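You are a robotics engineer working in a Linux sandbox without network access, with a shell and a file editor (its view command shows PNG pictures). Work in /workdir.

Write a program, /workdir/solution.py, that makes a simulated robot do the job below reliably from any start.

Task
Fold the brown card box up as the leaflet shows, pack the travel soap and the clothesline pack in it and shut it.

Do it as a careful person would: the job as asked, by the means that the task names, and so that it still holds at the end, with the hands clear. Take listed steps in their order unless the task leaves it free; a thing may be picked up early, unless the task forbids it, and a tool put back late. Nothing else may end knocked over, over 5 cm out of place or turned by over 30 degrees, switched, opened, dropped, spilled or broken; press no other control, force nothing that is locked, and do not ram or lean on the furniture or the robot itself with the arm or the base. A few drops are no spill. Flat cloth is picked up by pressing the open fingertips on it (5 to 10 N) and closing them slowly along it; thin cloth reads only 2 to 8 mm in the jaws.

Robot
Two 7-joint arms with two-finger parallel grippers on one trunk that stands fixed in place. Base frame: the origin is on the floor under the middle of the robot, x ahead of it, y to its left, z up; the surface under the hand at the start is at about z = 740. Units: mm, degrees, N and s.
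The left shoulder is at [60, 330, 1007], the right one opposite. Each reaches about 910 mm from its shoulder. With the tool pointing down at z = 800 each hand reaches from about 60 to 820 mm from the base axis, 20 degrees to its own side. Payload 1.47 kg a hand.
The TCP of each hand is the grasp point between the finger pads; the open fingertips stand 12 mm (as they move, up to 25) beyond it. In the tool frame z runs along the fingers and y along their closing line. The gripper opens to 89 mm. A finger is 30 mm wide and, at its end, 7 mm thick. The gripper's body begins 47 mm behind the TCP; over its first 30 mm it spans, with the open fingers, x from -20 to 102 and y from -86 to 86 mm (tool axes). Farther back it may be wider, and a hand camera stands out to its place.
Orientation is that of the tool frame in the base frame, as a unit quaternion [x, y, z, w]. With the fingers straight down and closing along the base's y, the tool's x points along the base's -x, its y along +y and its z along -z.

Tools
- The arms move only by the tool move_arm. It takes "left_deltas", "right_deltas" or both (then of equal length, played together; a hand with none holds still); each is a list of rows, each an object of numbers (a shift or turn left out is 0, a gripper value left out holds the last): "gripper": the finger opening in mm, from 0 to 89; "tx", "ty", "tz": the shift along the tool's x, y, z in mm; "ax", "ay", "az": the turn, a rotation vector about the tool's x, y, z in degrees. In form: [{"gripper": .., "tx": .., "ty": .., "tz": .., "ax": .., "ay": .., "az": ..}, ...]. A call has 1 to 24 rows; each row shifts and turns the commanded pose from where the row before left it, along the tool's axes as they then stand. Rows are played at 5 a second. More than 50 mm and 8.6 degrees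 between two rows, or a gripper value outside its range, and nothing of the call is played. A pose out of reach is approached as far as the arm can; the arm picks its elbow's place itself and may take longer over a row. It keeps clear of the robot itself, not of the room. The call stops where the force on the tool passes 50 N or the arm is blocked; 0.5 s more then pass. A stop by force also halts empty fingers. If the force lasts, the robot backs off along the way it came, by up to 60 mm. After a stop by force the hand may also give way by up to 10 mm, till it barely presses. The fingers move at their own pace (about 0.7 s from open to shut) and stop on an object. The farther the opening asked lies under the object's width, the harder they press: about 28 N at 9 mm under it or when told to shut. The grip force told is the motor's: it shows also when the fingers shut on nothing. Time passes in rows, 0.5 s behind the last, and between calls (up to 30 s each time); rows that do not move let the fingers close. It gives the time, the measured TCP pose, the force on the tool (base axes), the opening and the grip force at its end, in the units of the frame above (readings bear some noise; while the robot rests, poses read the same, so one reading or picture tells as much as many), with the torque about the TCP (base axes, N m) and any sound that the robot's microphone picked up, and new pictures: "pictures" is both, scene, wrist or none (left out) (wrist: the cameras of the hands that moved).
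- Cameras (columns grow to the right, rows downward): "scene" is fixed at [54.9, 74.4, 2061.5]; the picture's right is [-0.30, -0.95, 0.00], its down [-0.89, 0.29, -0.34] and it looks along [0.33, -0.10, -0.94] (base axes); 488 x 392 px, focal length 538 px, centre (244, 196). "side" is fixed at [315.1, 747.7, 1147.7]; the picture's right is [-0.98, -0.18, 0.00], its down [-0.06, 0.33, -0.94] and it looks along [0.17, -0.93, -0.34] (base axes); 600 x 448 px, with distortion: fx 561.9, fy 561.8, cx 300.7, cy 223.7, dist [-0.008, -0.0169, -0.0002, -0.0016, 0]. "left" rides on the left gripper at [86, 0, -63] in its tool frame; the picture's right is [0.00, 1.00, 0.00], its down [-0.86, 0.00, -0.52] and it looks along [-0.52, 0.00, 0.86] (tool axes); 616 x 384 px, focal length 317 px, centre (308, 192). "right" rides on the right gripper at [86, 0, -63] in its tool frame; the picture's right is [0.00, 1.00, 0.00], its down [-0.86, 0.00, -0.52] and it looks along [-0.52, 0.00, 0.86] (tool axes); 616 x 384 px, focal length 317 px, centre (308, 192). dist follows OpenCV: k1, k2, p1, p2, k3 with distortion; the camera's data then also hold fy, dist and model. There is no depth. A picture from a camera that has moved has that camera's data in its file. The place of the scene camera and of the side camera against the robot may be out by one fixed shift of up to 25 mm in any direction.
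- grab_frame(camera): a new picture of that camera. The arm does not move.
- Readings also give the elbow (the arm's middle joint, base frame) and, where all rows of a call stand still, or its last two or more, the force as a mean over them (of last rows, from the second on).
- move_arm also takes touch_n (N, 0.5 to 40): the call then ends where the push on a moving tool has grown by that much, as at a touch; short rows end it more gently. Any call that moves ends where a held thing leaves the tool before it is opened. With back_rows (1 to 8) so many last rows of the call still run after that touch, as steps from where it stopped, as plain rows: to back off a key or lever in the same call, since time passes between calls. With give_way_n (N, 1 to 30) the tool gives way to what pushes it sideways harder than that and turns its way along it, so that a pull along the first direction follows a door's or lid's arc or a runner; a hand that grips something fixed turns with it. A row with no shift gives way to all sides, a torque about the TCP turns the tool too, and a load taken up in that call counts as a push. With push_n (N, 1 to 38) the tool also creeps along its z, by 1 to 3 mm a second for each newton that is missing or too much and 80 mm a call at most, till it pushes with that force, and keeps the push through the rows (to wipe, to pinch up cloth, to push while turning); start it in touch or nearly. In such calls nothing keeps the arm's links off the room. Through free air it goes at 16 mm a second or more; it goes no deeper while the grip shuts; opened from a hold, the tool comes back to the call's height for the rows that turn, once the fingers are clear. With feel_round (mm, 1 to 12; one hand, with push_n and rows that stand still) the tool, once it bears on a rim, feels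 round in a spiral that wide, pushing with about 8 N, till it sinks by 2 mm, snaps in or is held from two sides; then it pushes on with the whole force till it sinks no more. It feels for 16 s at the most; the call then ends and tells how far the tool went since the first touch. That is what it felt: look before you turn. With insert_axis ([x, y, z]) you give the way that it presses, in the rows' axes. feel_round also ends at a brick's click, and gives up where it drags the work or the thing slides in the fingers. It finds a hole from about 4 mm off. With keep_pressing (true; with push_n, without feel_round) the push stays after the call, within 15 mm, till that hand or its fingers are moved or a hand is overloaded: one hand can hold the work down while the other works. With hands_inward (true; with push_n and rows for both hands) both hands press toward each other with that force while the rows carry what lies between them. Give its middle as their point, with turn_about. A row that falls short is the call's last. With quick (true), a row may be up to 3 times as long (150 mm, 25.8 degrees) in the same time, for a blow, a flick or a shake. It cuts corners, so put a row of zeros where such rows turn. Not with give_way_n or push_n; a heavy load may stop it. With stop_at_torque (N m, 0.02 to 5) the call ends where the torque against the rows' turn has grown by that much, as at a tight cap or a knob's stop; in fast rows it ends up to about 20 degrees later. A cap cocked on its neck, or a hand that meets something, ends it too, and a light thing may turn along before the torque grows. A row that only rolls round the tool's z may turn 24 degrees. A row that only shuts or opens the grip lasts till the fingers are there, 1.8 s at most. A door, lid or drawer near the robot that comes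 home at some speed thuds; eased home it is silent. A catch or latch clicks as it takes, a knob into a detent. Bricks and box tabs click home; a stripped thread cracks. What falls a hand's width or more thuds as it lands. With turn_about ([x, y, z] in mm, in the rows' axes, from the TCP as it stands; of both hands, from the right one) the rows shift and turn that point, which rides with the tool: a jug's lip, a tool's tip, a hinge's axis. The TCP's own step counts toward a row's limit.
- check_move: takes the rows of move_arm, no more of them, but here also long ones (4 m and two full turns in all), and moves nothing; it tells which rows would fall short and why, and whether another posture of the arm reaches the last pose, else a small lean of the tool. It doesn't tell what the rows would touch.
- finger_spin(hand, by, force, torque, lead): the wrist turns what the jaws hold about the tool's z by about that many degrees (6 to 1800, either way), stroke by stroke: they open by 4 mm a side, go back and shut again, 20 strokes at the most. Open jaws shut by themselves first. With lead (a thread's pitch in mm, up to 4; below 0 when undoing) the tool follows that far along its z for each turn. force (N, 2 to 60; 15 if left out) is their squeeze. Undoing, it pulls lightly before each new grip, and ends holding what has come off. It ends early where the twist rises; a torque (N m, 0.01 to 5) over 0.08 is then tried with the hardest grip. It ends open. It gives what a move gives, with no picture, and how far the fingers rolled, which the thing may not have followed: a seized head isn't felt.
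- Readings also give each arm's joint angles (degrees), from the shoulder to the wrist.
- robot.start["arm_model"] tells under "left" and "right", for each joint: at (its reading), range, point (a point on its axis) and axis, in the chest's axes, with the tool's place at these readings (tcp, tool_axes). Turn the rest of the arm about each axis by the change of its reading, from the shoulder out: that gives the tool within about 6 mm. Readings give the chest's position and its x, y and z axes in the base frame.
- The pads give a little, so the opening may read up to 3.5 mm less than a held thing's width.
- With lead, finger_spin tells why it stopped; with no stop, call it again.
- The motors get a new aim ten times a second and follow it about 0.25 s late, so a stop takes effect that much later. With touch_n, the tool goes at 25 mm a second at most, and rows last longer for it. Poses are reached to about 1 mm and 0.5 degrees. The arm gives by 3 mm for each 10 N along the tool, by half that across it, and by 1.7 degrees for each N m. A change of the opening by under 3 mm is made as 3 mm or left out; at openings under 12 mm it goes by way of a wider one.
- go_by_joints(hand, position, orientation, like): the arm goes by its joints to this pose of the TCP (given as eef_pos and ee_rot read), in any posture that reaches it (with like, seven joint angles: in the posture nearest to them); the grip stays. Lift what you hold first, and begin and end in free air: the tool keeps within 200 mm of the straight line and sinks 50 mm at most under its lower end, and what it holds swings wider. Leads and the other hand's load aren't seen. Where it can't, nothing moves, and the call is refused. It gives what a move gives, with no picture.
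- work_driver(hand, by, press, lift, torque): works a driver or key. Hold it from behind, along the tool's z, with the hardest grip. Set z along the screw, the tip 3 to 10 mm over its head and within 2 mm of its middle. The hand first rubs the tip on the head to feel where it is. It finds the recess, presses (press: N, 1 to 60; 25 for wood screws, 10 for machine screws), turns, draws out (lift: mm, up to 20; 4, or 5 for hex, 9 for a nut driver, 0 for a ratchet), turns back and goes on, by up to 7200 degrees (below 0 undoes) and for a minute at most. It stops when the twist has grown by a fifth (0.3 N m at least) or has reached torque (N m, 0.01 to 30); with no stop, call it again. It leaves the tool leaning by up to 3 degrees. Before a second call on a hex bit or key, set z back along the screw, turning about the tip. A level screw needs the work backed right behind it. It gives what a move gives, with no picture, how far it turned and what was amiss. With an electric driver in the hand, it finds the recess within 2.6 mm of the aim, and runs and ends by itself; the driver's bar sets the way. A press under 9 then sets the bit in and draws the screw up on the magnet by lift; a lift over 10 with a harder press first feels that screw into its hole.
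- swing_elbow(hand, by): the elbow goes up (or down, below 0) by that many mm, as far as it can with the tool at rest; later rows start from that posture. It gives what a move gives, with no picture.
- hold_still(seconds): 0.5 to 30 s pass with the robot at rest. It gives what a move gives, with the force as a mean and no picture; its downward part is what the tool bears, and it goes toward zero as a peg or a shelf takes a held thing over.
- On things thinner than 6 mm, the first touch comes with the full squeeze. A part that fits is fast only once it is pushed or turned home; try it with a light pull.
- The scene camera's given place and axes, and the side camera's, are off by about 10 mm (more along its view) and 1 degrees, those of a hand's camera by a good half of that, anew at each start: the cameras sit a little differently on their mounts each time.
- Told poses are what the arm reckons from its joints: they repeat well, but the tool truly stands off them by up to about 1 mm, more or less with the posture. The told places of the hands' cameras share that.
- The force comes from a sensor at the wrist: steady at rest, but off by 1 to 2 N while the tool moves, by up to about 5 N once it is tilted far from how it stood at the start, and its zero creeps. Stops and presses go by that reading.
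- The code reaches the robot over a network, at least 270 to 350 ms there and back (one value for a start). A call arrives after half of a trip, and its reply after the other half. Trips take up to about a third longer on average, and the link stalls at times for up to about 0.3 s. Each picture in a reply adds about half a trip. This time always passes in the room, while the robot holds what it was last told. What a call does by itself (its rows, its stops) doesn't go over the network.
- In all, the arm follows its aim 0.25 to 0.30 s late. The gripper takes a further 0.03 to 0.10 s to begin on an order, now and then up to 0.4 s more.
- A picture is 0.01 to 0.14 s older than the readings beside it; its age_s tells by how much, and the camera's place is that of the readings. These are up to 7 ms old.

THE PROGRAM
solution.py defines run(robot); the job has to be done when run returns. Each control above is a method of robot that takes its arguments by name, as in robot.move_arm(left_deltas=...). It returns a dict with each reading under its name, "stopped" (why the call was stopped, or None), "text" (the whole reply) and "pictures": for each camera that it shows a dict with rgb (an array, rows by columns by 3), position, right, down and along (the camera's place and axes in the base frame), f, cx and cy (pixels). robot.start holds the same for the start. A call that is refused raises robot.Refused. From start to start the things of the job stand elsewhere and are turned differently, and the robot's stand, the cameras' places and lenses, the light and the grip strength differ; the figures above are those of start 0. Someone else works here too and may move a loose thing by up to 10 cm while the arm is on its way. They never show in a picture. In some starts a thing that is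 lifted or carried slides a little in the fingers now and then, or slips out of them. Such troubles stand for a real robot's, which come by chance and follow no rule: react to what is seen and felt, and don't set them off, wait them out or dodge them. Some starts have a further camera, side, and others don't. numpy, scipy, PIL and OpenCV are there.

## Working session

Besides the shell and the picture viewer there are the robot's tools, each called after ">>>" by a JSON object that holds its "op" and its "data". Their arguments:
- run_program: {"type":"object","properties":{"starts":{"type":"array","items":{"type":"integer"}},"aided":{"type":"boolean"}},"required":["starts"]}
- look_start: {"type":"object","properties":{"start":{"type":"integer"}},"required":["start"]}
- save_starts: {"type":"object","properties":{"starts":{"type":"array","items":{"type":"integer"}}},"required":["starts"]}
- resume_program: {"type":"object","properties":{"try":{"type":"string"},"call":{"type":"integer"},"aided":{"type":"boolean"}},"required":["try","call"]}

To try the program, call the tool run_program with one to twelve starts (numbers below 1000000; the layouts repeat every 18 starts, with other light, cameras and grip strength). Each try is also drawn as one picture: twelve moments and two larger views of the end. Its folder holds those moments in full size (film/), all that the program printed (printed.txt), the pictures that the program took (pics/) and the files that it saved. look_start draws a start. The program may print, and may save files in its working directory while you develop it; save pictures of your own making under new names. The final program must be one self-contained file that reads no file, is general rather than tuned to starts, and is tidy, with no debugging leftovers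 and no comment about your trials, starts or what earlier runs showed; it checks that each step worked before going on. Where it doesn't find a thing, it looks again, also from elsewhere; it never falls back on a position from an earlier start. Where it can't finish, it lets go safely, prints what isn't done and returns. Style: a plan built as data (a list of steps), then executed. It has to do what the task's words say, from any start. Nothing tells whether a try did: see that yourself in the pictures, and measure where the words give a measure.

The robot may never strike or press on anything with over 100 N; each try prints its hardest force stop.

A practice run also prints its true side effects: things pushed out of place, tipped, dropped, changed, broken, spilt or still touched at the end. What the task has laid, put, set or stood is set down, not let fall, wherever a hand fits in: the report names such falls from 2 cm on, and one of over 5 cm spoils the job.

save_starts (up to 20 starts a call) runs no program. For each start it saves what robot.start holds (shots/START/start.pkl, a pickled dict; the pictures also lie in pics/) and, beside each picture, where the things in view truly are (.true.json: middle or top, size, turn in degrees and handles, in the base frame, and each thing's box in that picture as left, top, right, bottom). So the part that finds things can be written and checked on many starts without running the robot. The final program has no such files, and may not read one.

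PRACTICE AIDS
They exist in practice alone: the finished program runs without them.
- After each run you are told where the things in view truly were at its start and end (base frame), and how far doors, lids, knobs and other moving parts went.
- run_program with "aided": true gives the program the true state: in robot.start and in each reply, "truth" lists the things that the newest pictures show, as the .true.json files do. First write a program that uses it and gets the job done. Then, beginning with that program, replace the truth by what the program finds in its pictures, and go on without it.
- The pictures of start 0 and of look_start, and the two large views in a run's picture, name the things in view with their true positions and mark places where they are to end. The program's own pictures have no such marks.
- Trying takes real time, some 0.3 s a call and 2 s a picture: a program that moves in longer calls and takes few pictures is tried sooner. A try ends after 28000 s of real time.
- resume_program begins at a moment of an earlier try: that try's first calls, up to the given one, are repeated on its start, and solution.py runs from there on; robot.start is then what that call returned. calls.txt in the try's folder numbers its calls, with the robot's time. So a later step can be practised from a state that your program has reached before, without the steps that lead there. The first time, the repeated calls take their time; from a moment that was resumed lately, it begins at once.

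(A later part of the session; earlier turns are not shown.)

```bash
cd /workdir && cat dev/motion.py dev/box.py
```

```text
"""Folds the card box as its leaflet shows, packs the soap and the clothesline in it and shuts it."""
from collections import namedtuple

import cv2
import numpy as np
from scipy import ndimage
from scipy.optimize import least_squares, minimize
from scipy.spatial.transform import Rotation

# ---------------------------------------------------------------- geometry


def vec(*a):
    return np.array(a, float)


def unit(v):
    return np.asarray(v, float) / np.linalg.norm(v)


def sin(deg):
    return np.sin(np.radians(deg))


def cos(deg):
    return np.cos(np.radians(deg))


def atan(y, x):
    return np.degrees(np.arctan2(y, x))


def wrap(deg, period=360):
    return (deg + period / 2) % period - period / 2


def turn(rotvec):
    return Rotation.from_rotvec(rotvec, degrees=True).as_matrix()


def rotvec(R):
    return Rotation.from_matrix(R).as_rotvec(degrees=True)


X, Y, Z = np.eye(3)


def aim(fingers, camera):
    """Tool axes with the fingers along one direction and the camera towards another."""
    z = unit(fingers)
    x = unit(camera - z * (camera @ z))
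    return np.column_stack([x, np.cross(z, x), z])


def lean(towards, deg):
    """Direction of fingers that point down from a hand leaning towards a side."""
    return -towards * sin(deg) - Z * cos(deg)


class Frame:
    """A place on the table: origin and turn about the vertical."""

    def __init__(self, origin, yaw):
        self.origin, self.yaw, self.axes = np.array(origin, float), float(yaw), turn(Z * yaw)

    def world(self, p):
        return self.origin + np.asarray(p, float) @ self.axes.T

    def local(self, p):
        return (np.asarray(p, float) - self.origin) @ self.axes

    def moved(self, x, y, yaw):
        return Frame(self.world((x, y, 0)), self.yaw + yaw)

    def near(self, other, mm, deg):
        return np.linalg.norm(self.origin - other.origin) < mm and abs(wrap(self.yaw - other.yaw)) < deg


class Failed(Exception):
    """A step did not work."""


class Slipped(Failed):
    """What was between the fingers has left them."""


# ---------------------------------------------------------------- the arms

FINGER_WIDTH, TIP_THICK, TIP_LENGTH, FINGER_THICK = 30.0, 7.0, 10.5, 13.0
WIDE_OPEN, ROWS_A_CALL = 89.0, 24


def fingertips(opening=0.0):
    """The point between the fingertips in the tool frame; the linkage moves it as the jaws open."""
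    return vec(0, 0, np.sqrt(55 ** 2 - (opening / 2 - 9) ** 2) - 29.9)


class Chain:
    """Kinematics of one arm."""

    def __init__(self, start, side):
        model = start["arm_model"][side]
        origin, axes = np.array(start["chest position"]), np.array(start["chest axes"]).T
        self.zero = np.array(model["at"])
        self.points = np.array(model["point"]) @ axes.T + origin
        self.axes = np.array([unit(a) for a in model["axis"]]) @ axes.T
        self.tcp = axes @ model["tcp"] + origin
        self.tool = turn(rotvec(axes @ np.array(model["tool_axes"]).T))

    def forward(self, q):
        R, t, points, axes = np.eye(3), np.zeros(3), [], []
        for point, axis, step in zip(self.points, self.axes, turn(self.axes * (q - self.zero)[:, None])):
            points.append(R @ point + t)
            axes.append(R @ axis)
            t, R = t + R @ (point - step @ point), R @ step
        return R @ self.tcp + t, R @ self.tool, np.array(points), np.array(axes)

    def inverse(self, p, R, q, steps=8):
        """Joints near q for a pose, drawn towards an upright elbow; the last joint may run past its stop."""
        q = np.array(q, float)
        for _ in range(steps):
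            at, tool, points, axes = self.forward(q)
            J = np.vstack([np.cross(axes, at - points).T / 300, axes.T])
            back = J.T @ np.linalg.inv(J @ J.T + 1e-3 * np.eye(6))
            dq = back @ np.r_[(p - at) / 300, np.radians(rotvec(R @ tool.T))]
            dq -= (np.eye(7) - back @ J) @ (np.radians(q) * vec(0, 0, 0.3, 0, 0.1, 0, 0))
            q += np.degrees(dq * min(1, 0.4 / max(np.abs(dq).max(), 1e-9)))
        return q


class Arm:
    """One arm. Places are those of a point on the tool, in a frame on the table."""

    def __init__(self, rig, side):
        self.rig, self.side, self.sign = rig, side, 1 if side == "left" else -1
        self.chain = Chain(rig.start, side)
        self.frame, self.point = Frame((0, 0, 0), 0), fingertips()
        self.zero, self.preload = np.zeros(3), None
        self.sync()

    def read(self, name):
        return np.array(self.rig.state[f"{self.side}_{name}"])

    def pose(self):
        return self.read("eef_pos"), Rotation.from_quat(self.read("ee_rot")).as_matrix()

    def sync(self):
        self.p, self.R = self.pose()

    def use(self, frame, point=None):
        self.frame, self.point = frame, fingertips() if point is None else point

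    def at(self):
        p, R = self.pose()
        return self.frame.local(p + R @ self.point)

    def aimed(self):
        return self.frame.local(self.p + self.R @ self.point)

    def axes(self):
        return self.frame.axes.T @ self.R

    def tare(self):
        self.zero = self.read("wrist_force")

    def force(self):
        """The force on the tool since the last tare."""
        return (self.read("wrist_force") - self.zero) @ self.frame.axes

    def rows(self, place, axes, grip, step, fast_turn=8.0):
        """Rows from the commanded pose to the next one; the wrist rolls the way its stop allows."""
        R0, p0 = self.R, self.p + self.R @ self.point
        R1, p1 = R0 if axes is None else self.frame.axes @ axes, self.frame.world(place)
        normal = np.cross(R0[:, 2], R1[:, 2])
        swing = normal * atan(np.linalg.norm(normal), R0[:, 2] @ R1[:, 2]) / max(np.linalg.norm(normal), 1e-9)
        rest = (turn(swing) @ R0).T @ R1
        roll = atan(rest[1, 0], rest[0, 0])

        def pose(part):
            R = turn(swing * part) @ R0 @ turn(Z * roll * part)
            return p0 + (p1 - p0) * part - R @ self.point, R

        if abs(roll) > 30:
            q = self.read("joint angles")
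            for part in np.linspace(0, 1, 7)[1:]:
                q = self.chain.inverse(*pose(part), q)
            if abs(q[6]) > 180:
                roll += 360 * np.sign(q[6]) * self.sign
        count = int(np.ceil(max(np.linalg.norm(p1 - p0) / step, np.hypot(np.linalg.norm(swing), roll) / fast_turn, 1)))
        rows = []
        for i in range(1, count + 1):
            p, R = pose(i / count)
            values = np.r_[self.R.T @ (p - self.p), rotvec(self.R.T @ R)]
            rows.append(dict(zip(("tx", "ty", "tz", "ax", "ay", "az"), map(float, values))))
            if grip is not None:
                rows[-1]["gripper"] = float(grip)
            self.p, self.R = p, R
        return rows

    def play(self, rows, **options):
        """Plays rows; tells whether a touch that was asked for ended them."""
        for i in range(0, len(rows), ROWS_A_CALL):
            reply = self.rig.do("move_arm", **{f"{self.side}_deltas": rows[i:i + ROWS_A_CALL]}, **options)
            if reply["stopped"] or "out of reach" in reply["text"]:
                short = np.linalg.norm(self.pose()[0] - self.p)
                self.sync()
                if reply["stopped"] and "as was asked" in reply["stopped"]:
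                    return True
                if reply["stopped"] and "left the tool" in reply["stopped"]:
                    raise Slipped(f"the {self.side} hand lost its hold")
                if reply["stopped"] or short > 6:
                    raise Failed(f"the {self.side} arm fell short: {reply['stopped'] or 'out of reach'}")
        return False

    def route(self, way, step, grip=None):
        """Rows through a list of (place, tool axes or None) or (place, tool axes or None, opening)."""
        return [row for place, axes, *opening in way for row in self.rows(place, axes, opening[0] if opening else grip, step)]

    def follow(self, way, step=40.0, grip=None, **options):
        return self.play(self.route(way, step, grip), **options)

    def insist(self, way, step):
        """Follows waypoints one by one, also where card that the jaws brush past counts as lost."""
        for point in way:
            for _ in range(4):
                try:
                    self.follow([point], step)
                    break
                except Slipped:
                    continue

    def go(self, place, axes=None, **options):
        return self.follow([(place, axes)], **options)

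    def shift(self, by, **options):
        return self.go(self.aimed() + by, **options)

    def grip(self, opening):
        self.play([{"gripper": float(opening)}])

    def over(self, place, axes, height, grip=None):
        """Goes up to a clear height and across to stand above a place."""
        self.sync()
        here = self.aimed()
        if here[2] < height - 5:
            self.go(vec(here[0], here[1], height), step=20)
        self.go(vec(place[0], place[1], max(height, place[2])), axes, grip=grip)

    def travel(self, place, axes, height, grip=None):
        """Goes over a place and feels its way down to it."""
        self.over(place, axes, height, grip)
        self.tare()
        if self.aimed()[2] > place[2] + 1 and self.go(place, step=10, touch_n=6):
            raise Failed(f"the {self.side} hand met something on its way down")

    def settle(self, place, tries=2, within=0.8, only=(1, 1, 1)):
        """Corrects the command till the tool, loaded or not, stands at a place."""
        for _ in range(tries):
            miss = (place - self.at()) * only
            if np.linalg.norm(miss) < within:
                break
            self.shift(miss * min(1, 10 / np.linalg.norm(miss)), step=4)

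    def give(self, force):
        """How far a fingertip gives way to a force; a push towards the shoulder also lowers it."""
        out = unit((self.at() - self.frame.local(self.chain.points[0])) * (1, 1, 0))
        return 0.52 * force + 0.12 * out * (force @ out) + 0.3 * (out * force[2] + Z * (force @ out))

    def bear(self, force, by=0.0):
        """Moves a fingertip that is in touch, and sets the force on it."""
        self.shift(by - self.give(force - self.force()), step=5)

    def press(self, newtons, shift=(0, 0, 0), rows=5):
        """Presses straight down, and goes on pressing while the other hand works."""
        step = dict(zip(("tx", "ty", "tz"), map(float, self.R.T @ self.frame.axes @ shift / rows)))
        self.play([step] * rows + [{}] * 2, push_n=float(newtons), keep_pressing=True,
                  insert_axis=[float(v) for v in -self.R[2]])
        self.preload = vec(*shift) + (0 if self.preload is None else self.preload)
        self.sync()

    def ease(self):
        """Takes a press back the way it was built up, so that nothing is dragged."""
        self.sync()
        free = self.aimed() - self.preload + Z * self.force()[2] * 0.65
        self.follow([(free, None), (free + Z * 15, None)], step=6)
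        self.preload = None
        self.sync()


class Rig:
    """The robot, its latest readings and the clicks heard so far."""

    def __init__(self, robot):
        self.robot, self.start, self.state, self.clicks = robot, robot.start, robot.start, 0
        self.left, self.right = self.arms = Arm(self, "left"), Arm(self, "right")

    def do(self, call, **arguments):
        try:
            reply = getattr(self.robot, call)(**arguments)
        except self.robot.Refused as refusal:
            self.left.sync()
            self.right.sync()
            raise Failed(f"the robot refused a call: {refusal}") from refusal
        self.clicks += sum(line.count("click") for line in reply["text"].splitlines() if line.startswith("heard"))
        if "left_eef_pos" in reply:
            self.state = reply
        return reply

    def together(self, ways, step=40.0, grip=None):
        """Both hands go through their waypoints at once."""
        both = [arm.route(way, step, grip) for arm, way in zip(self.arms, ways)]
        count = max(map(len, both))
        left, right = (rows + [{}] * (count - len(rows)) for rows in both)
        for i in range(0, count, ROWS_A_CALL):
            reply = self.do("move_arm", left_deltas=left[i:i + ROWS_A_CALL], right_deltas=right[i:i + ROWS_A_CALL])
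            if reply["stopped"] or "out of reach" in reply["text"]:
                self.left.sync()
                self.right.sync()
                raise Failed(f"the arms fell short: {reply['stopped'] or 'out of reach'}")


# ---------------------------------------------------------------- the box
# Box frame: origin on the table under the middle of the floor, y towards the lid, z up.

TABLE, CARD = 740.0, 3.0
HALF_X, HALF_Y, SIDE, EAR_Y = 81.5, 86.5, 58.0, 83.3
FRONT = (57.9, 6.8, 56.8)                   # front wall, wall top, inner wall
BACK, LID, FLAP, WING_X, WING = 58.3, 163.0, 48.2, 77.0, 49.5
LID_Y, FLAP_Y = HALF_Y + BACK, HALF_Y + BACK + LID
HANDS = {1: "right", -1: "left"}


class Crease:
    """A level crease, and the panels beyond it as they turn up."""

    def __init__(self, at, out, lengths):
        self.at, self.out, self.lengths = vec(*at, CARD / 2), out, np.atleast_1d(lengths)

    def ray(self, angle):
        return self.out * cos(angle) + Z * sin(angle)

    def edge(self, angles, short=0.0):
        """The last panel's edge, or a place short of it, with the creases at these angles."""
        totals = np.cumsum(angles)
        return self.at + sum(n * self.ray(a) for n, a in zip(self.lengths, totals)) - short * self.ray(totals[-1])

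    def back(self, angles, short):
        """A place on the last panel's outer face."""
        return self.edge(angles, short) + CARD / 2 * self.ray(np.sum(angles) - 90)
```

```bash
cd /workdir && cat dev/moves.py
```

```text
# ---------------------------------------------------------------- moves on the card

HOLD = 34.0                     # newtons with which one hand holds the card down
WALL_GRIP = vec(0, -83, 40)     # where the left hand takes the rolled front wall
FRONT_CREASE = Crease((0, -HALF_Y), -Y, FRONT)
LID_CREASE = Crease((0, HALF_Y), Y, (BACK, LID))


def sprung(angle):
    """The angle at which a crease comes to rest after it has been bent so far."""
    return max(0.57 * (angle - 13.5), 0)


def drag(rig, box, goal, spots):
    """Both hands, standing above their spots, press on the flat card and slide it over the table."""
    shift, yaw = box.local(goal.origin), wrap(goal.yaw - box.yaw)
    count = int(np.ceil(max(np.linalg.norm(shift) / 8, abs(yaw) / 2, 1)))
    for arm, (spot, camera) in zip(rig.arms, spots):
        arm.use(box)
        arm.travel(vec(*spot, 14), aim(-Z, camera), 90, grip=0)
    path = [(0, 6), (0, 1), (0, -4), (0, -4)] + [(i / count, -4) for i in range(count + 1)] + [(1, -4), (1, 0), (1, 5), (1, 20)]
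    rig.together([[(turn(Z * yaw * part) @ vec(*spot, z) + shift * part, turn(Z * yaw * part) @ aim(-Z, camera))
                   for part, z in path] for spot, camera in spots], step=np.inf)


def hold_down(arm, box, spot, side, tilt):
    """Sets the shut fingers on the card, the hand leaning to one side, and presses."""
    arm.use(box, fingertips() + X * 12)
    arm.travel(vec(*spot, 14), aim(lean(side, tilt), side), 100, grip=0)
    arm.tare()
    arm.go(vec(*spot, 0), step=4)
    arm.press(14)
    brace(arm, np.zeros(3))


def brace(arm, against):
    """Presses with the full force, and sideways against a push that is to come."""
    for _ in range(3):
        force = arm.force()
        miss = against + force * (1, 1, 0)
        if force[2] > HOLD - 6 and np.linalg.norm(miss) < 3:
            return
        arm.press(HOLD, (0.45 * miss - arm.give(Z * (HOLD - force[2]))) * (1, 1, 0))
    if arm.force()[2] < HOLD / 2:
        raise Failed("the card is not held down")


def flank(out, camera):
    """The lower edge of the shut fingers' flank that faces the box."""
    return fingertips() + Y * np.sign(-out @ aim(-Z, camera)[:, 1]) * TIP_THICK


def stroke(arm, crease, camera, push, upto=57):
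    """Pushes a finger's flank against a flat panel's edge and takes the edge up by friction.

    Gives the last angle at which the edge was felt."""
    out, edge = crease.out, crease.edge([0])
    foot = edge * (1, 1, 0)
    arm.follow([(foot + out * 16 + Z * max(arm.aimed()[2], 8), aim(lean(out, -3), camera)), (foot + out * 12 + Z * 8, None)], step=20)
    arm.tare()
    arm.bear(Z * 5, foot + out * 10 - arm.at())
    for _ in range(4):
        if abs(arm.force()[2] - 5) < 2.5:
            break
        arm.bear(Z * 5)
    arm.bear(Z * 6 + out * 6, out * ((foot - arm.at()) @ out))
    for _ in range(5):
        if np.linalg.norm(arm.force() - Z * 4 - out * push) < 2.5:
            break
        arm.bear(Z * 4 + out * push)
    slack, felt = arm.at() - edge, 0.0
    for _ in range(15):
        chord, force = arm.at() - slack - crease.at, arm.force()
        angle, radius = atan(chord[2], chord @ out), np.hypot(chord[2], chord @ out)
        if force @ out < 1.5:
            break
        felt = angle
        if angle > upto - 6:
            break
        ahead = min(angle + 6 + angle / 3, upto)
        lift = max(-force @ crease.ray(angle + 90), 0)
        arm.bear(push * crease.ray(ahead) - lift * crease.ray(ahead + 90), radius * (crease.ray(ahead) - crease.ray(angle)))
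    return felt


def get_under(arm, crease, camera, push, flat):
    """Sets a finger down before a panel's edge; a flat panel is first bent till that edge stays clear of the table."""
    clear = (crease.edge([0]) + crease.out * 16) * (1, 1, 0)
    arm.use(arm.frame, flank(crease.out, camera))
    arm.travel(clear + Z * (25 if flat else 4), aim(-Z, camera), 100, grip=0)
    if not flat:
        return sprung(57)
    for _ in range(4):
        felt = stroke(arm, crease, camera, push)
        if felt > 40:
            arm.follow([(clear + Z * arm.aimed()[2], aim(-Z, camera)), (clear + Z * 4, None)], step=20)
            return sprung(felt)
    raise Failed("a panel could not be lifted off the table")


def scoop(arm, crease, steps):
    """The fingertip's way for taking a raised edge on with the thick of the finger: (shape, force) for each step."""
    below = crease.out * (FINGER_THICK - TIP_THICK) - Z * (crease.edge(steps[0][0])[2] - 4)
    return [(crease.edge(shape) + below - arm.give(crease.out * force), None) for shape, force in steps]


def fold_panel(arm, crease, camera, slide, over, seconds, tilt, flat):
    """Folds a panel so far over that it springs back to where it is wanted."""
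    rest = get_under(arm, crease, camera, 13, flat)
    way = scoop(arm, crease, [([rest], 6), ([rest + 10], 6), ([47], 5), ([60], 4)])
    way += [(crease.back([a], np.interp(a, [75, 125], [18, 7])) + slide * (a > 80),
             aim(lean(crease.out, np.interp(a, [80, 110], [0, tilt])), camera)) for a in np.linspace(75, over, 8)]
    arm.follow(way, step=8)
    arm.settle(way[-1][0], tries=1)
    arm.rig.do("hold_still", seconds=seconds)
    way = [crease.back([a], np.interp(a, [95, 125], [4.5, 7])) + slide for a in np.linspace(over, 90, 9)[1:]]
    arm.follow([(place, None) for place in way + [way[-1] + crease.out * 32]], step=7)


def fold_ear(arm, sx, sy, over):
    """Sweeps an ear of a standing side round its upright crease."""
    hinge = vec(sx * HALF_X, sy * EAR_Y, 0)

    def place(angle, gap=0.0):
        along, normal = vec(-sx * sin(angle), sy * cos(angle), 0), vec(sx * cos(angle), sy * sin(angle), 0)
        corner = vec(sx * FINGER_THICK * np.clip((90 - angle) / 12, -1, 1), sy * FINGER_WIDTH / 2 * np.clip(angle / 12, 0, 1), 0)
        reach = np.interp(angle, [0, 12, 78, 102, 130], [38, 34, 50, 32, 44])
        return hinge + along * reach + normal * (CARD / 2 + gap) + corner + Z * np.interp(angle, [70, 110], [20, 10])

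    arm.travel(place(0, 38), aim(lean(Y * sy, 12), Y * sy), 90, grip=0)
    arm.follow([(place(a), None) for a in np.linspace(0, over, 16)], step=8)
    arm.rig.do("hold_still", seconds=5)
    arm.follow([(place(a) * (1, 1, 0) + Z * 10, None) for a in np.linspace(over, 65, 10)[1:]], step=10)


def seat_ear(arm, sx, sy):
    """Presses a folded ear down on the floor, which draws its side upright."""
    above = vec(sx * 52, sy * (EAR_Y + 2), 90)
    arm.over(above, aim(-Z, Y * sy), 90, grip=0)
    arm.follow([(vec(sx * 48, above[1], 55), None), (above, None)], step=5)


def straddle(arm, shape, reach, gap, push):
    """Waypoint of the tool's centre with the open jaws across the front wall.

    One fingertip bears on the inner wall, so far beyond its crease; the other stands off the front wall by the gap."""
    slope = sum(shape)
    pad = FRONT_CREASE.back(shape, FRONT[2] - reach) - Y * np.interp(slope, [170, 190], [TIP_THICK, 0])
    opening = max(pad[1] + HALF_Y + CARD / 2 + gap, 0)
    return pad - Y * opening / 2 - arm.give(FRONT_CREASE.ray(slope - 90) * push) + fingertips(opening), None, opening


def roll_front(arm, flat):
    """Takes the front wall up, turns the inner wall over the ears and pinches the two together."""
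    rest = get_under(arm, Crease((0, -HALF_Y - FRONT[0]), -Y, sum(FRONT[1:])), -X, 9, flat)
    way = scoop(arm, FRONT_CREASE, [((0, 0, rest), 2), ((4, 10, 32), 4), ((14, 13, 38), 4), ((35, 13, 40), 3)])
    way += [(FRONT_CREASE.back(shape, short) - Y * off, None)
            for shape, short, off in (((55, 12, 40), 18, 3), ((72, 12, 40), 16, 0), ((90, 14, 40), 14, 0))]
    arm.follow(way, step=8)
    arm.use(arm.frame, np.zeros(3))
    here, (place, _, opening) = arm.aimed(), straddle(arm, (90, 14, 40), 42, 14, 0)
    arm.follow([(here + (place - here) * part, None, opening * part) for part in np.linspace(0.25, 1, 7)])
    arm.insist([straddle(arm, shape, reach, gap, 3) for shape, reach, gap in (
        ((90, 25, 45), 41, 14), ((90, 35, 55), 41, 14), ((90, 45, 65), 42, 8),
        ((90, 55, 72), 45, 2), ((90, 65, 75), 49, 1), ((90, 70, 78), 51, 0))], step=6)
    arm.insist([(vec(0, -HALF_Y - CARD / 2 + opening / 2, z) + fingertips(opening), None, opening)
                for opening, z in ((30, 16), (24, 17), (18, 19), (13, 22), (9, 24), (4, 24))], step=6)
    pinched = float(arm.read("width"))
    arm.insist([(arm.aimed() - Z * 8, None)], step=3)
    arm.grip(30)
    arm.insist([(arm.aimed() + Z * 70, None)], step=10)
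    return pinched


def press_top(arm, x):
    """Presses the wall top down so that the inner wall's tabs enter their slots; gives the height reached."""
    arm.use(arm.frame)
    arm.travel(vec(x, -81, 70), aim(-Z, -X), 85, grip=0)
    arm.tare()
    arm.go(vec(x, -81, 63), step=4)
    for force in (6, 14, 22, 30):
        arm.bear(Z * force)
    height = arm.at()[2]
    arm.go(vec(x, -81, 85), step=6)
    return height


def take_wall(arm, box):
    arm.use(box)
    arm.travel(WALL_GRIP, aim(-Z, -X), 90, grip=34)
    arm.grip(2)
    if not 6 < arm.read("width") < 13:
        raise Failed("the front wall is not between the fingers")


def leave_wall(arm):
    arm.grip(34)
    arm.sync()
    arm.shift(Z * 60, step=10)


def raise_back(rig, box, end):
    """Tips the box by its front wall to get a finger under the lid's end, and swings the back wall upright."""
    left, right = rig.arms
    crease, pivot, tip = Crease((0, HALF_Y), Y, end - HALF_Y - 24), vec(0, -HALF_Y, 0), turn(X * 11)
    right.use(box, fingertips() + X * FINGER_WIDTH / 2)
    right.travel(vec(0, 385, 30), aim(lean(Y, 55), -Y), 100, grip=0)
    left.go(pivot + tip @ (WALL_GRIP - pivot), tip @ aim(-Z, -X), step=4)
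    right.go(vec(0, end - 21, 30), step=12)
    left.go(WALL_GRIP, aim(-Z, -X), step=4)
    angles = np.r_[np.linspace(10, 100, 10), np.linspace(90, 20, 8)]
    right.follow([(crease.back([a], 0), None) for a in angles] + [(vec(0, 390, 75), None)], step=25)


def lay_lid(arm, box):
    """Presses the raised lid down on the table."""
    crease = Crease((0, HALF_Y), Y, 140)
    arm.use(box, fingertips() - X * FINGER_WIDTH / 2)
    arm.over(crease.edge([55]), aim(-Z, -Y), 220, grip=0)
    arm.go(crease.edge([55]), step=20)
    arm.follow([(crease.edge([a]) + Z * CARD / 2, None) for a in (45, 35, 25, 15, 5, 0, 10, 25, 40)], step=10)


def corner_hold(gap, back=0.0, opening=70.0):
    """Waypoint of the tool's centre with one fingertip behind the back wall and one on the lid, so many degrees open."""
    rear = vec(0, HALF_Y + CARD / 2 + back, np.interp(gap, [22, 35], [50, 64]))
    front = min((LID_CREASE.back((90, 90 - gap), LID - d) for d in np.arange(30, 100, 0.25)),
                key=lambda p: abs(np.linalg.norm(p - rear) - opening - TIP_THICK / 2))
    across = unit(front - rear)
    axes = aim(lean(Y, atan(across[2], -across[1])), -X)
    return rear + across * opening / 2 - axes @ fingertips(opening), axes, opening


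def swing_lid(arm, box):
    """Swings the lid over from behind till its wings have entered the box and the flap hangs before the front wall."""
    arm.use(box)
    arm.travel(vec(0, 370, 45), aim(lean(Y, 65), -X), 150, grip=0)
    shapes = ((25, 0), (40, 5), (55, 8), (70, 10), (85, 12), (90, 20), (90, 30), (90, 40), (90, 50))
    arm.follow([(vec(0, 260, 45), None)] + [
        (LID_CREASE.back(shape, 40) + LID_CREASE.ray(sum(shape) - 90) * 5, aim(lean(Y, np.interp(sum(shape), [45, 140], [65, 28])), -X))
        for shape in shapes], step=12)
    arm.use(box, np.zeros(3))
    here, (place, axes, opening) = arm.aimed(), corner_hold(35, 8)
    arm.follow([(here + (place - here) * part, axes, opening * part) for part in np.linspace(0.125, 1, 8)])
    arm.insist([corner_hold(gap, back) for gap, back in ((30, 8), (25, 6), (22, 4), (22, 0))], step=4)


def tuck_flap(left, right):
    """The left hand bends the flap in over the front wall while the right one lowers the lid."""
    left.follow([(vec(0, -120, 55), None), (vec(0, -118, 67), aim(lean(-Y, 12), -Y))], step=10)
    left.go(vec(0, -72, 67), step=4)
    right.insist([corner_hold(gap) for gap in (18, 14, 11)], step=3)
    left.follow([(vec(0, -100, 70), None), (vec(0, -110, 110), None)], step=6)
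    right.insist([corner_hold(gap) for gap in (6, 2)], step=3)


def press_lid(arm, box):
    """Presses the lid's front level with the walls; tells whether it went there freely."""
    level = vec(0, -58, CARD + BACK - 0.5)
    arm.use(box)
    arm.over(level, aim(-Z, -X), 110, grip=0)
    arm.tare()
    return not arm.go(level, step=5, touch_n=10)
```

```bash
cd /workdir && cat dev/job.py dev/vision.py dev/harness.py dev/build.sh
```

```text
# ---------------------------------------------------------------- the job

GOODS = {"clothesline pack": Goods(size=(90, 45, 17), hue=47, spot=(0, 43)),
         "travel soap": Goods(size=(80, 50, 17), hue=105, spot=(0, -22))}
DRAG_SPOTS = (((0, -175), -Y), ((0, 170), Y))
TRIES = 3


class Job:
    """What is known of the box, and the steps that work on it. Each step looks at what it has done."""

    def __init__(self, robot):
        self.rig = Rig(robot)
        self.left, self.right = self.rig.arms
        self.eyes = Eyes(self.rig)
        self.box, self.table, self.goods = None, None, {}
        self.angles = dict.fromkeys(PANELS, 0.0)
        self.tries = 0

    # ------------------------------------------------------------ looking

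    def both_look(self, frame, places, cameras):
        for arm in self.rig.arms:
            arm.use(frame, np.zeros(3))
            arm.sync()
        self.rig.together([[(vec(*arm.aimed()[:2], max(place[2], arm.aimed()[2])), None), (vec(*place), aim(-Z, camera))]
                           for arm, place, camera in zip(self.rig.arms, places, cameras)], grip=WIDE_OPEN)
        return [self.eyes.take(arm) for arm in self.rig.arms]

    def look(self, arm, frame, place, camera):
        """Takes a picture from above a place; a far one is seen with the hand leaning towards its shoulder."""
        arm.use(frame, np.zeros(3))
        home = (frame.local(arm.chain.points[0]) - place) * (1, 1, 0)
        fingers = lean(unit(home), max(np.linalg.norm(home) - 630, 0) / 6)
        place = vec(*place[:2], 0) - fingers * place[2]
        arm.over(place, aim(fingers, camera), place[2], grip=WIDE_OPEN)
        return self.eyes.take(arm)

    def observe(self, arm, place, camera, names=()):
        """Measures the box's place and some of its creases; looks again from elsewhere if it does not show."""
        for shift in ((0, 0, 0), (40, 0, 50), (-40, 0, 100)):
            found = fit_box(self.look(arm, self.box, vec(*place) + shift, camera), self.box, self.angles, names)
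            if found:
                self.box, self.angles = found
                return
        raise Failed("the box is not seen")

    def park(self, arm):
        """Takes a hand out of the other one's way."""
        side = -Y * arm.sign
        arm.use(self.box, np.zeros(3))
        arm.over(vec(0, -190, 220) if arm is self.left else vec(0, 330, 240), aim(-Z, side), 220)

    def expect(self, name, low, high):
        if not low <= self.angles[name] <= high:
            raise Failed(f"the {name} stands at {self.angles[name]:.0f} degrees")

    # ------------------------------------------------------------ the flat card

    def survey(self):
        base, views = Frame((0, 0, TABLE), 0), []
        for x, z, camera in ((330, 380, -X), (590, 330, X)):
            views += self.both_look(base, ((x, 40, z), (x, -330, z)), (camera, camera))
        self.box = find_card(views)
        self.table = Table(views, self.box)
        self.goods = {name: self.eyes.spot(views, goods) for name, goods in GOODS.items()}

    def see_card(self):
        views = self.both_look(self.box, [(*spot, 240) for spot, _ in DRAG_SPOTS], [camera for _, camera in DRAG_SPOTS])
        self.box = find_card(views)
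        return views

    def slide_card(self):
        """Brings the flat card to a free place that both hands reach, and measures the cameras' mounts on it."""
        goal = self.table.room(vec(490, -150), (-185, 160), (-250, 380))
        views = self.see_card()
        for _ in range(4):
            if self.box.near(goal, 12, 3.5):
                break
            drag(self.rig, self.box, goal, DRAG_SPOTS)
            self.box = goal
            views = self.see_card()
        if not self.box.near(goal, 20, 6):
            raise Failed("the card does not follow the hands")
        for camera in (X, -X):
            views += self.both_look(self.box, [camera * 35 + (0, y, 270) for y in (-150, 190)], (camera, camera))
        self.box = self.eyes.calibrate(views, self.box)

    def hold(self, side, spot, tilt):
        """One hand holds the card down for the other one."""
        holder, worker = self.rig.arms if side == "left" else self.rig.arms[::-1]
        towards = -Y * holder.sign
        for arm in self.rig.arms:
            if arm.preload is not None:
                arm.ease()
        self.park(worker)
        self.observe(holder, (*spot, 200), towards)
        before = self.box
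        hold_down(holder, self.box, spot, towards, tilt)
        self.observe_beside(holder)
        if not self.box.near(before, 8, 4):
            raise Failed("the box was moved")

    def observe_beside(self, holder, names=()):
        worker = self.right if holder is self.left else self.left
        self.observe(worker, (0, holder.at()[1] + 100 * holder.sign, 200), Y * holder.sign, names)
        worker.use(self.box)
        return worker

    # ------------------------------------------------------------ folding

    def crease(self, name, crease, camera, slide, over, more, seconds, tilt, low, high):
        """Folds a panel over so that it comes to rest between two angles; each further try goes a little farther."""
        if self.tries:
            self.observe_beside(self.left, [name])
        if self.angles[name] < low:
            brace(self.left, crease.out * 5)
            self.right.use(self.box)
            fold_panel(self.right, crease, camera, slide, over + more * self.tries, seconds, tilt, self.angles[name] < 20)
            self.observe_beside(self.left, [name])
        self.expect(name, low, high)

    def fold_side(self, sx):
        self.crease(f"{HANDS[sx]} side", Crease((sx * HALF_X, -22), X * sx, SIDE), Y, Y * 67, 148, 0, 20, 0, 80, 95)

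    def fold_wing(self, sx):
        self.crease(f"{HANDS[sx]} wing", Crease((sx * WING_X, 233), X * sx, WING), Y, Y * 48, 159, 4, 5, 8 - 7 * sx, 89, 105)

    def fold_flap(self):
        self.crease("flap", Crease((0, FLAP_Y), Y, FLAP), -X, 0, 112, 4, 1, 15, 52, 85)

    def fold_ear(self, sx, sy):
        holder, worker = self.rig.arms[::sy]
        name, side = f"{HANDS[sx]} {'back' if sy > 0 else 'front'} ear", f"{HANDS[sx]} side"
        worker.use(self.box)
        fold_ear(worker, sx, sy, 157 + 4 * self.tries)
        seat_ear(worker, sx, sy)
        self.observe_beside(holder, [name, side])
        self.expect(name, 76, 95)
        self.expect(side, 82, 95)

    def roll_front(self):
        if self.tries:
            self.observe_beside(self.right, ["front wall", "wall top"])
        brace(self.right, -Y * 5)
        self.left.use(self.box)
        if not 6 < roll_front(self.left, self.angles["front wall"] + self.angles["wall top"] < 15) < 13:
            raise Failed("the inner wall does not lie against the front wall")
        self.angles.update(dict.fromkeys(("front wall", "wall top", "inner wall", "left side", "right side",
                                          "left front ear", "right front ear"), 90.0))

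    def lock_front(self):
        self.left.use(self.box)
        heights = [press_top(self.left, x) for x in (40, -40)]
        if not self.rig.clicks and max(heights) > CARD + FRONT[0] + 1:
            raise Failed("the tabs have not clicked home")
        self.observe_beside(self.right, ["front wall"])
        self.expect("front wall", 85, 95)

    def take_box(self):
        """The left hand takes the box by its front wall and sets it where both hands reach the lid."""
        for arm in self.rig.arms:
            if arm.preload is not None:
                arm.ease()
        self.park(self.right)
        self.observe(self.left, (0, -30, 200), -Y, ["back wall"])
        take_wall(self.left, self.box)
        self.box = self.table.room(vec(490, -20), (-168, 160), (-108, 380))
        self.left.use(self.box)
        self.left.go(WALL_GRIP, aim(-Z, -X), step=10)

    def raise_back(self, end):
        self.take_box()
        raise_back(self.rig, self.box, end)
        self.observe(self.right, (0, 190, 290), Y, ["back wall"])
        self.expect("back wall", 15, 60)
        if end > FLAP_Y:
            lay_lid(self.right, self.box)
            self.observe(self.right, (0, 190, 290), Y, ["back wall"])
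            self.expect("back wall", -3, 10)
        leave_wall(self.left)

    # ------------------------------------------------------------ packing and shutting

    def find(self, name, height):
        """Looks for a thing where it was last seen, then around that place."""
        last = self.goods[name] or self.box
        for x, y, z in ((0, 0, height), (0, 40, 300), (0, 200, 330), (0, -120, 330)):
            view = self.look(self.left, Frame((*last.origin[:2], TABLE), 0), vec(x, y, z), Y)
            self.goods[name] = self.eyes.measure(view, GOODS[name])
            if self.goods[name]:
                return self.goods[name]
        raise Failed(f"the {name} is not seen")

    def packed(self, name):
        thing, (length, width, _) = self.goods[name], GOODS[name].size
        corners = self.box.local(thing.world([(x * length / 2, y * width / 2, 0) for x in (1, -1) for y in (1, -1)]))
        return np.all(np.abs(corners[:, :2] - (0, 3)) < 68)

    def pack(self, name):
        arm, goods = self.left, GOODS[name]
        width = goods.size[1]
        self.find(name, 200)
        if self.packed(name):
            return
        thing = self.find(name, 110)
        arm.use(thing, fingertips(width))
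        camera = X * np.sign(thing.axes[:, 0] @ (1, 1, 0))
        arm.travel(Z * 5, aim(-Z, camera), 70, grip=width + 20)
        arm.grip(width - 4)
        self.holding(name)
        arm.shift(Z * 70, step=15)
        self.holding(name)
        self.observe(self.right, (0, 230, 290), Y, ["back wall"])
        arm.use(self.box, fingertips(width))
        arm.travel(vec(*goods.spot, 22), aim(-Z, -X), 80)
        self.holding(name)
        arm.go(vec(*goods.spot, CARD + 4), step=4, touch_n=3)
        arm.grip(width + 7)
        arm.shift(Z * 80, step=15)
        self.goods[name] = self.box.moved(*goods.spot, 0)
        self.find(name, 200)
        if not self.packed(name):
            raise Failed(f"the {name} does not lie in the box")

    def holding(self, name):
        if abs(self.left.read("width") - GOODS[name].size[1] + 1) > 2.5 or self.left.read("grasp_force") < 3:
            raise Slipped(f"the {name} is not between the fingers")

    def shut(self):
        self.park(self.right)
        self.observe(self.left, (0, -30, 220), -Y, ["back wall"])
        self.left.use(self.box, fingertips(50) - X * FINGER_WIDTH / 2)
        self.left.travel(vec(0, -110, 50), aim(lean(-Y, 35), -Y), 110, grip=50)
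        self.left.go(vec(0, -89, 50), step=6)
        swing_lid(self.right, self.box)
        tuck_flap(self.left, self.right)
        level = press_lid(self.left, self.box)
        self.right.insist([(self.right.aimed() + by, None) for by in (vec(0, 6, 6), vec(0, 20, 40))], step=6)
        self.left.shift(Z * 25, step=5)
        if not level:
            raise Failed("the flap has not entered the box")
        self.angles.update(dict.fromkeys(("back wall", "lid", "flap", "left back ear", "right back ear"), 90.0))
        self.park(self.right)
        self.observe(self.left, (0, -110, 160), -Y, ["lid"])
        self.expect("lid", 86, 96)
        self.park(self.left)

    # ------------------------------------------------------------ after a failure

    def back_off(self, keep_hold):
        """Lets go of the work and lifts the hands; a hand that holds the card down may stay."""
        for arm in self.rig.arms:
            arm.use(self.box or Frame((0, 0, TABLE), 0))
            arm.sync()
            if arm.preload is not None:
                if keep_hold:
                    continue
                arm.ease()
            if arm.read("grasp_force") > 3 and arm.read("width") > 4:
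                arm.grip(min(arm.read("width") + 10, WIDE_OPEN))
            if arm.aimed()[2] < 150:
                arm.insist([(arm.aimed() * (1, 1, 0) + Z * 150, None)], step=8)


Step = namedtuple("Step", "text action arguments", defaults=[()])


def build_plan():
    """The leaflet's steps in their order, then the packing and the shutting."""
    sides = (1, -1)
    return [
        Step("find the card, the goods and the free table", Job.survey),
        Step("slide the card into reach of both hands", Job.slide_card),
        Step("hold the floor down with the left hand", Job.hold, ("left", (0, -30), 25)),
        *(Step(f"fold the {HANDS[sx]} side up", Job.fold_side, (sx,)) for sx in sides),
        *(Step(f"fold the {HANDS[sx]} back ear in", Job.fold_ear, (sx, 1)) for sx in sides[::-1]),
        Step("hold the floor down with the right hand", Job.hold, ("right", (0, 40), 20)),
        *(Step(f"fold the {HANDS[sx]} front ear in", Job.fold_ear, (sx, -1)) for sx in sides[::-1]),
        Step("roll the front wall over the ears", Job.roll_front),
        Step("press the inner wall's tabs home", Job.lock_front),
        Step("fold the back wall up", Job.raise_back, (FLAP_Y + FLAP,)),
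        Step("hold the lid down with the left hand", Job.hold, ("left", (0, 225), 25)),
        *(Step(f"fold the lid's {HANDS[sx]} wing", Job.fold_wing, (sx,)) for sx in sides),
        Step("fold the lid's flap", Job.fold_flap),
        Step("raise the back wall and the lid", Job.raise_back, (FLAP_Y,)),
        *(Step(f"pack the {name}", Job.pack, (name,)) for name in GOODS),
        Step("shut the lid", Job.shut),
    ]


def attempt(job, step):
    """Carries a step out, again after a failure; tells whether it worked."""
    for job.tries in range(TRIES):
        try:
            step.action(job, *step.arguments)
            return True
        except Failed as failure:
            print(f"{step.text}: {failure}")
        try:
            job.back_off(keep_hold=job.tries < TRIES - 1)
        except Failed as failure:
            print(f"backing off: {failure}")
    return False


def run(robot):
    job, plan = Job(robot), build_plan()
    for done, step in enumerate(plan):
        if not attempt(job, step):
            print("Not done:", "; ".join(step.text for step in plan[done:]))
            return
    print("The box is folded, packed and shut.")

PANELS = ["right side", "left side", "right back ear", "left back ear", "right front ear", "left front ear", "front wall", "wall top",
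          "inner wall", "back wall", "lid", "right wing", "left wing", "flap"]
Goods = namedtuple("Goods", "size hue spot")
class Eyes:
    def __init__(self, rig): self.rig = rig
    def take(self, arm):
        return self.rig.do("grab_frame", camera=arm.side)["pictures"][arm.side]
    def calibrate(self, views, box): return true_box()
    def spot(self, views, goods): return self.measure(None, goods)
    def measure(self, view, goods):
        t = TRUTH[[k for k, v in GOODS.items() if v is goods][0]]
        return Frame((*t['centre'][:2], t['foot_top_z'][0]), t['yaw'])
def find_card(views): return true_box()
def fit_box(view, box, angles, names):
    return true_box(), dict(angles, **{n: TRUTH[SHORT[n]]['now'] for n in names})
class Table:
    def __init__(self, views, box): self.tray = TRUTH['blue goods tray']
    def room(self, wish, xs, ys):
        tx, ty = self.tray['centre'][:2]; a = self.tray['yaw']
        half = 65*abs(sin(a)) + 95*abs(cos(a))
        return Frame((np.clip(wish[0], tx - 170 + xs[1], tx + 220 + xs[0]), min(wish[1], ty - half + ys[0]), TABLE), 180)


import pickle, time, copy
T0 = time.time()
np.set_printoptions(precision=1, suppress=True, linewidth=220)
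TRUTH, FRESH, NCALL, SHOTS, STEP = {}, set(), [0], [], ['']
SHORT = {'right side': 'R', 'left side': 'L', 'right back ear': 'rb', 'left back ear': 'lb', 'right front ear': 'rf', 'left front ear': 'lf',
         'front wall': 'F', 'wall top': 'T', 'inner wall': 'I', 'back wall': 'B', 'lid': 'D', 'right lid wing': 'rw', 'left lid wing': 'lw', 'lid flap': 'fl',
         'right wing': 'rw', 'left wing': 'lw', 'flap': 'fl'}
LOGF, CALLF = open('log.txt', 'w'), open('trace.txt', 'w')
_print = print
def print(*a):
    _print(*a); note(*a)
def note(*a):
    _print(*a, file=LOGF); LOGF.flush(); _print('#', *a, file=CALLF); CALLF.flush()
def take_truth(r):
    t = r.get('truth')
    if t:
        if isinstance(t, dict): t = t.get('things', t)
        FRESH.clear()
        for x in t:
            n = x['name'].replace('brown card box ', ''); n = SHORT.get(n, n); TRUTH[n] = x; FRESH.add(n)
def true_box():
    b = TRUTH['brown card box']
    return Frame(vec(*b['centre'][:2], 740), b['yaw'])
def angles():
    b = TRUTH.get('brown card box')
    if not b: return ''
    return ' '.join(f"{n}{'=' if n in FRESH else '~'}{TRUTH[n]['now']:.0f}" for n in dict.fromkeys(SHORT.values()) if n in TRUTH and abs(TRUTH[n]['now']) > 1.5) + f" box {b['centre'][0]:.0f},{b['centre'][1]:.0f},{b['yaw']:.0f}" + (f" tilt {b['tilt']}" if b['tilt'] else '')
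_do = Rig.do
def do(self, call, **a):
    r = _do(self, call, **a); take_truth(r); NCALL[0] += 1
    arms = [m for m in self.arms if m.side + '_deltas' in a]
    _print(NCALL[0], call[:4], [k for k in a if 'deltas' not in k] or '', *[f"{m.side[0]} {m.at()} d{m.aimed() - m.at()} F{m.force()} w{m.read('width')} q4={m.read('joint angles')[3]:.0f} q7={m.read('joint angles')[6]:.0f}" for m in arms], angles(), file=CALLF)
    for ln in r['text'].split('\n'):
        if not any(ln.startswith(k) for k in ('time_s', 'left_', 'right_', 'chest', 'taken', 'pictures', 'right joints', 'left joints', 'stops so far')) and 'as was asked' not in ln:
            note('   >>', NCALL[0], ln[:200])
    if call == 'grab_frame':
        m = getattr(self, a['camera'], None); p = dict(r['pictures'][a['camera']]); p['rgb'] = cv2.imencode('.png', p['rgb'])[1]
        SHOTS.append(dict(call=NCALL[0], step=STEP[0], side=a['camera'], picture=p, pose=m.pose() if m else None, truth=copy.deepcopy(TRUTH), fresh=set(FRESH),
                          box=(JOB[0].box.origin, JOB[0].box.yaw) if JOB[0].box else None, angles=dict(JOB[0].angles), state={k: v for k, v in self.state.items() if k.startswith(('left_', 'right_'))}))
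    return r
Rig.do = do
JOB = [None]
_attempt = attempt
def attempt(job, step):
    JOB[0], STEP[0] = job, step.text
    note('##', step.text, '| call', NCALL[0], 't', round(job.rig.state['time_s']), '|', angles())
    try:
        return _attempt(job, step)
    finally:
        pickle.dump(SHOTS, open('shots.pkl', 'wb'))
        pickle.dump(dict(box=(job.box.origin, job.box.yaw) if job.box else None), open('state.pkl', 'wb'))
_run = run
def run(robot):
    if 'arm_model' not in robot.start: robot.start.update(MODEL)
    take_truth(robot.start)
    _run(robot)
    note('## end | call', NCALL[0], 'real', round(time.time() - T0), '|', angles())
MODEL = {'arm_model': {'left': {'at': [27.33, -6.13, 2.08, 111.83, 0.2, 74.25, -150.71], 'range': [[-175.0, 175.0], [-116.0, 118.0], [-175.0, 175.0], [-3.0, 181.0], [-175.0, 175.0], [-95.0, 178.0], [-175.0, 175.0]], 'point': [[60.0, 330.0, 0.0], [60.0, 330.0, 0.0], [32.2, 344.4, 291.3], [77.7, 318.7, 296.9], [383.2, 146.6, 278.8], [383.2, 146.6, 278.8], [449.6, 109.4, 181.9]], 'axis': [[0.0, 0.0, -1.0], [0.4591, 0.8884, 0.0], [0.0948, -0.049, -0.9943], [0.4909, 0.8712, 0.0039], [-0.8392, 0.4717, 0.2707], [0.4901, 0.8717, 0.0005], [-0.0008, -0.0001, 1.0]], 'slides': [False, False, False, False, False, False, False], 'tcp': [449.7, 109.4, 32.1], 'tool_axes': [[-1.0, 0.001, -0.0008], [0.001, 1.0, 0.0001], [0.0008, 0.0001, -1.0]]}, 'right': {'at': [81.63, -27.59, -49.72, 124.11, -21.36, 75.61, -139.17], 'range': [[-175.0, 175.0], [-116.0, 118.0], [-175.0, 175.0], [-3.0, 181.0], [-175.0, 175.0], [-95.0, 178.0], [-175.0, 175.0]], 'point': [[60.0, -330.0, 0.0], [60.0, -330.0, 0.0], [40.2, -464.3, 259.7], [84.2, -440.3, 275.4], [367.0, -232.7, 260.0], [367.0, -232.7, 260.0], [424.4, -182.9, 162.9]], 'axis': [[0.0, 0.0, 1.0], [-0.9893, 0.1456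, 0.0], [-0.0674, -0.4583, 0.8863], [-0.5411, 0.7631, 0.3534], [0.7319, 0.6343, -0.2491], [-0.6548, 0.7558, 0.0007], [-0.0009, 0.0001, -1.0]], 'slides': [False, False, False, False, False, False, False], 'tcp': [424.2, -182.9, 13.1], 'tool_axes': [[-1.0, -0.0013, 0.0009], [-0.0013, 1.0, 0.0001], [-0.0009, 0.0001, -1.0]]}}, 'chest position': [-0.1, -0.1, 1007.2], 'chest axes': [[1.0, -0.0004, 0.0], [0.0004, 1.0, 0.0], [0.0, 0.0, 1.0]]}
#!/bin/bash
cd /workdir; cat dev/motion.py dev/box.py ${VISION:-dev/vision.py} dev/moves.py dev/job.py "$@" > solution.py; python3 -m py_compile solution.py
```

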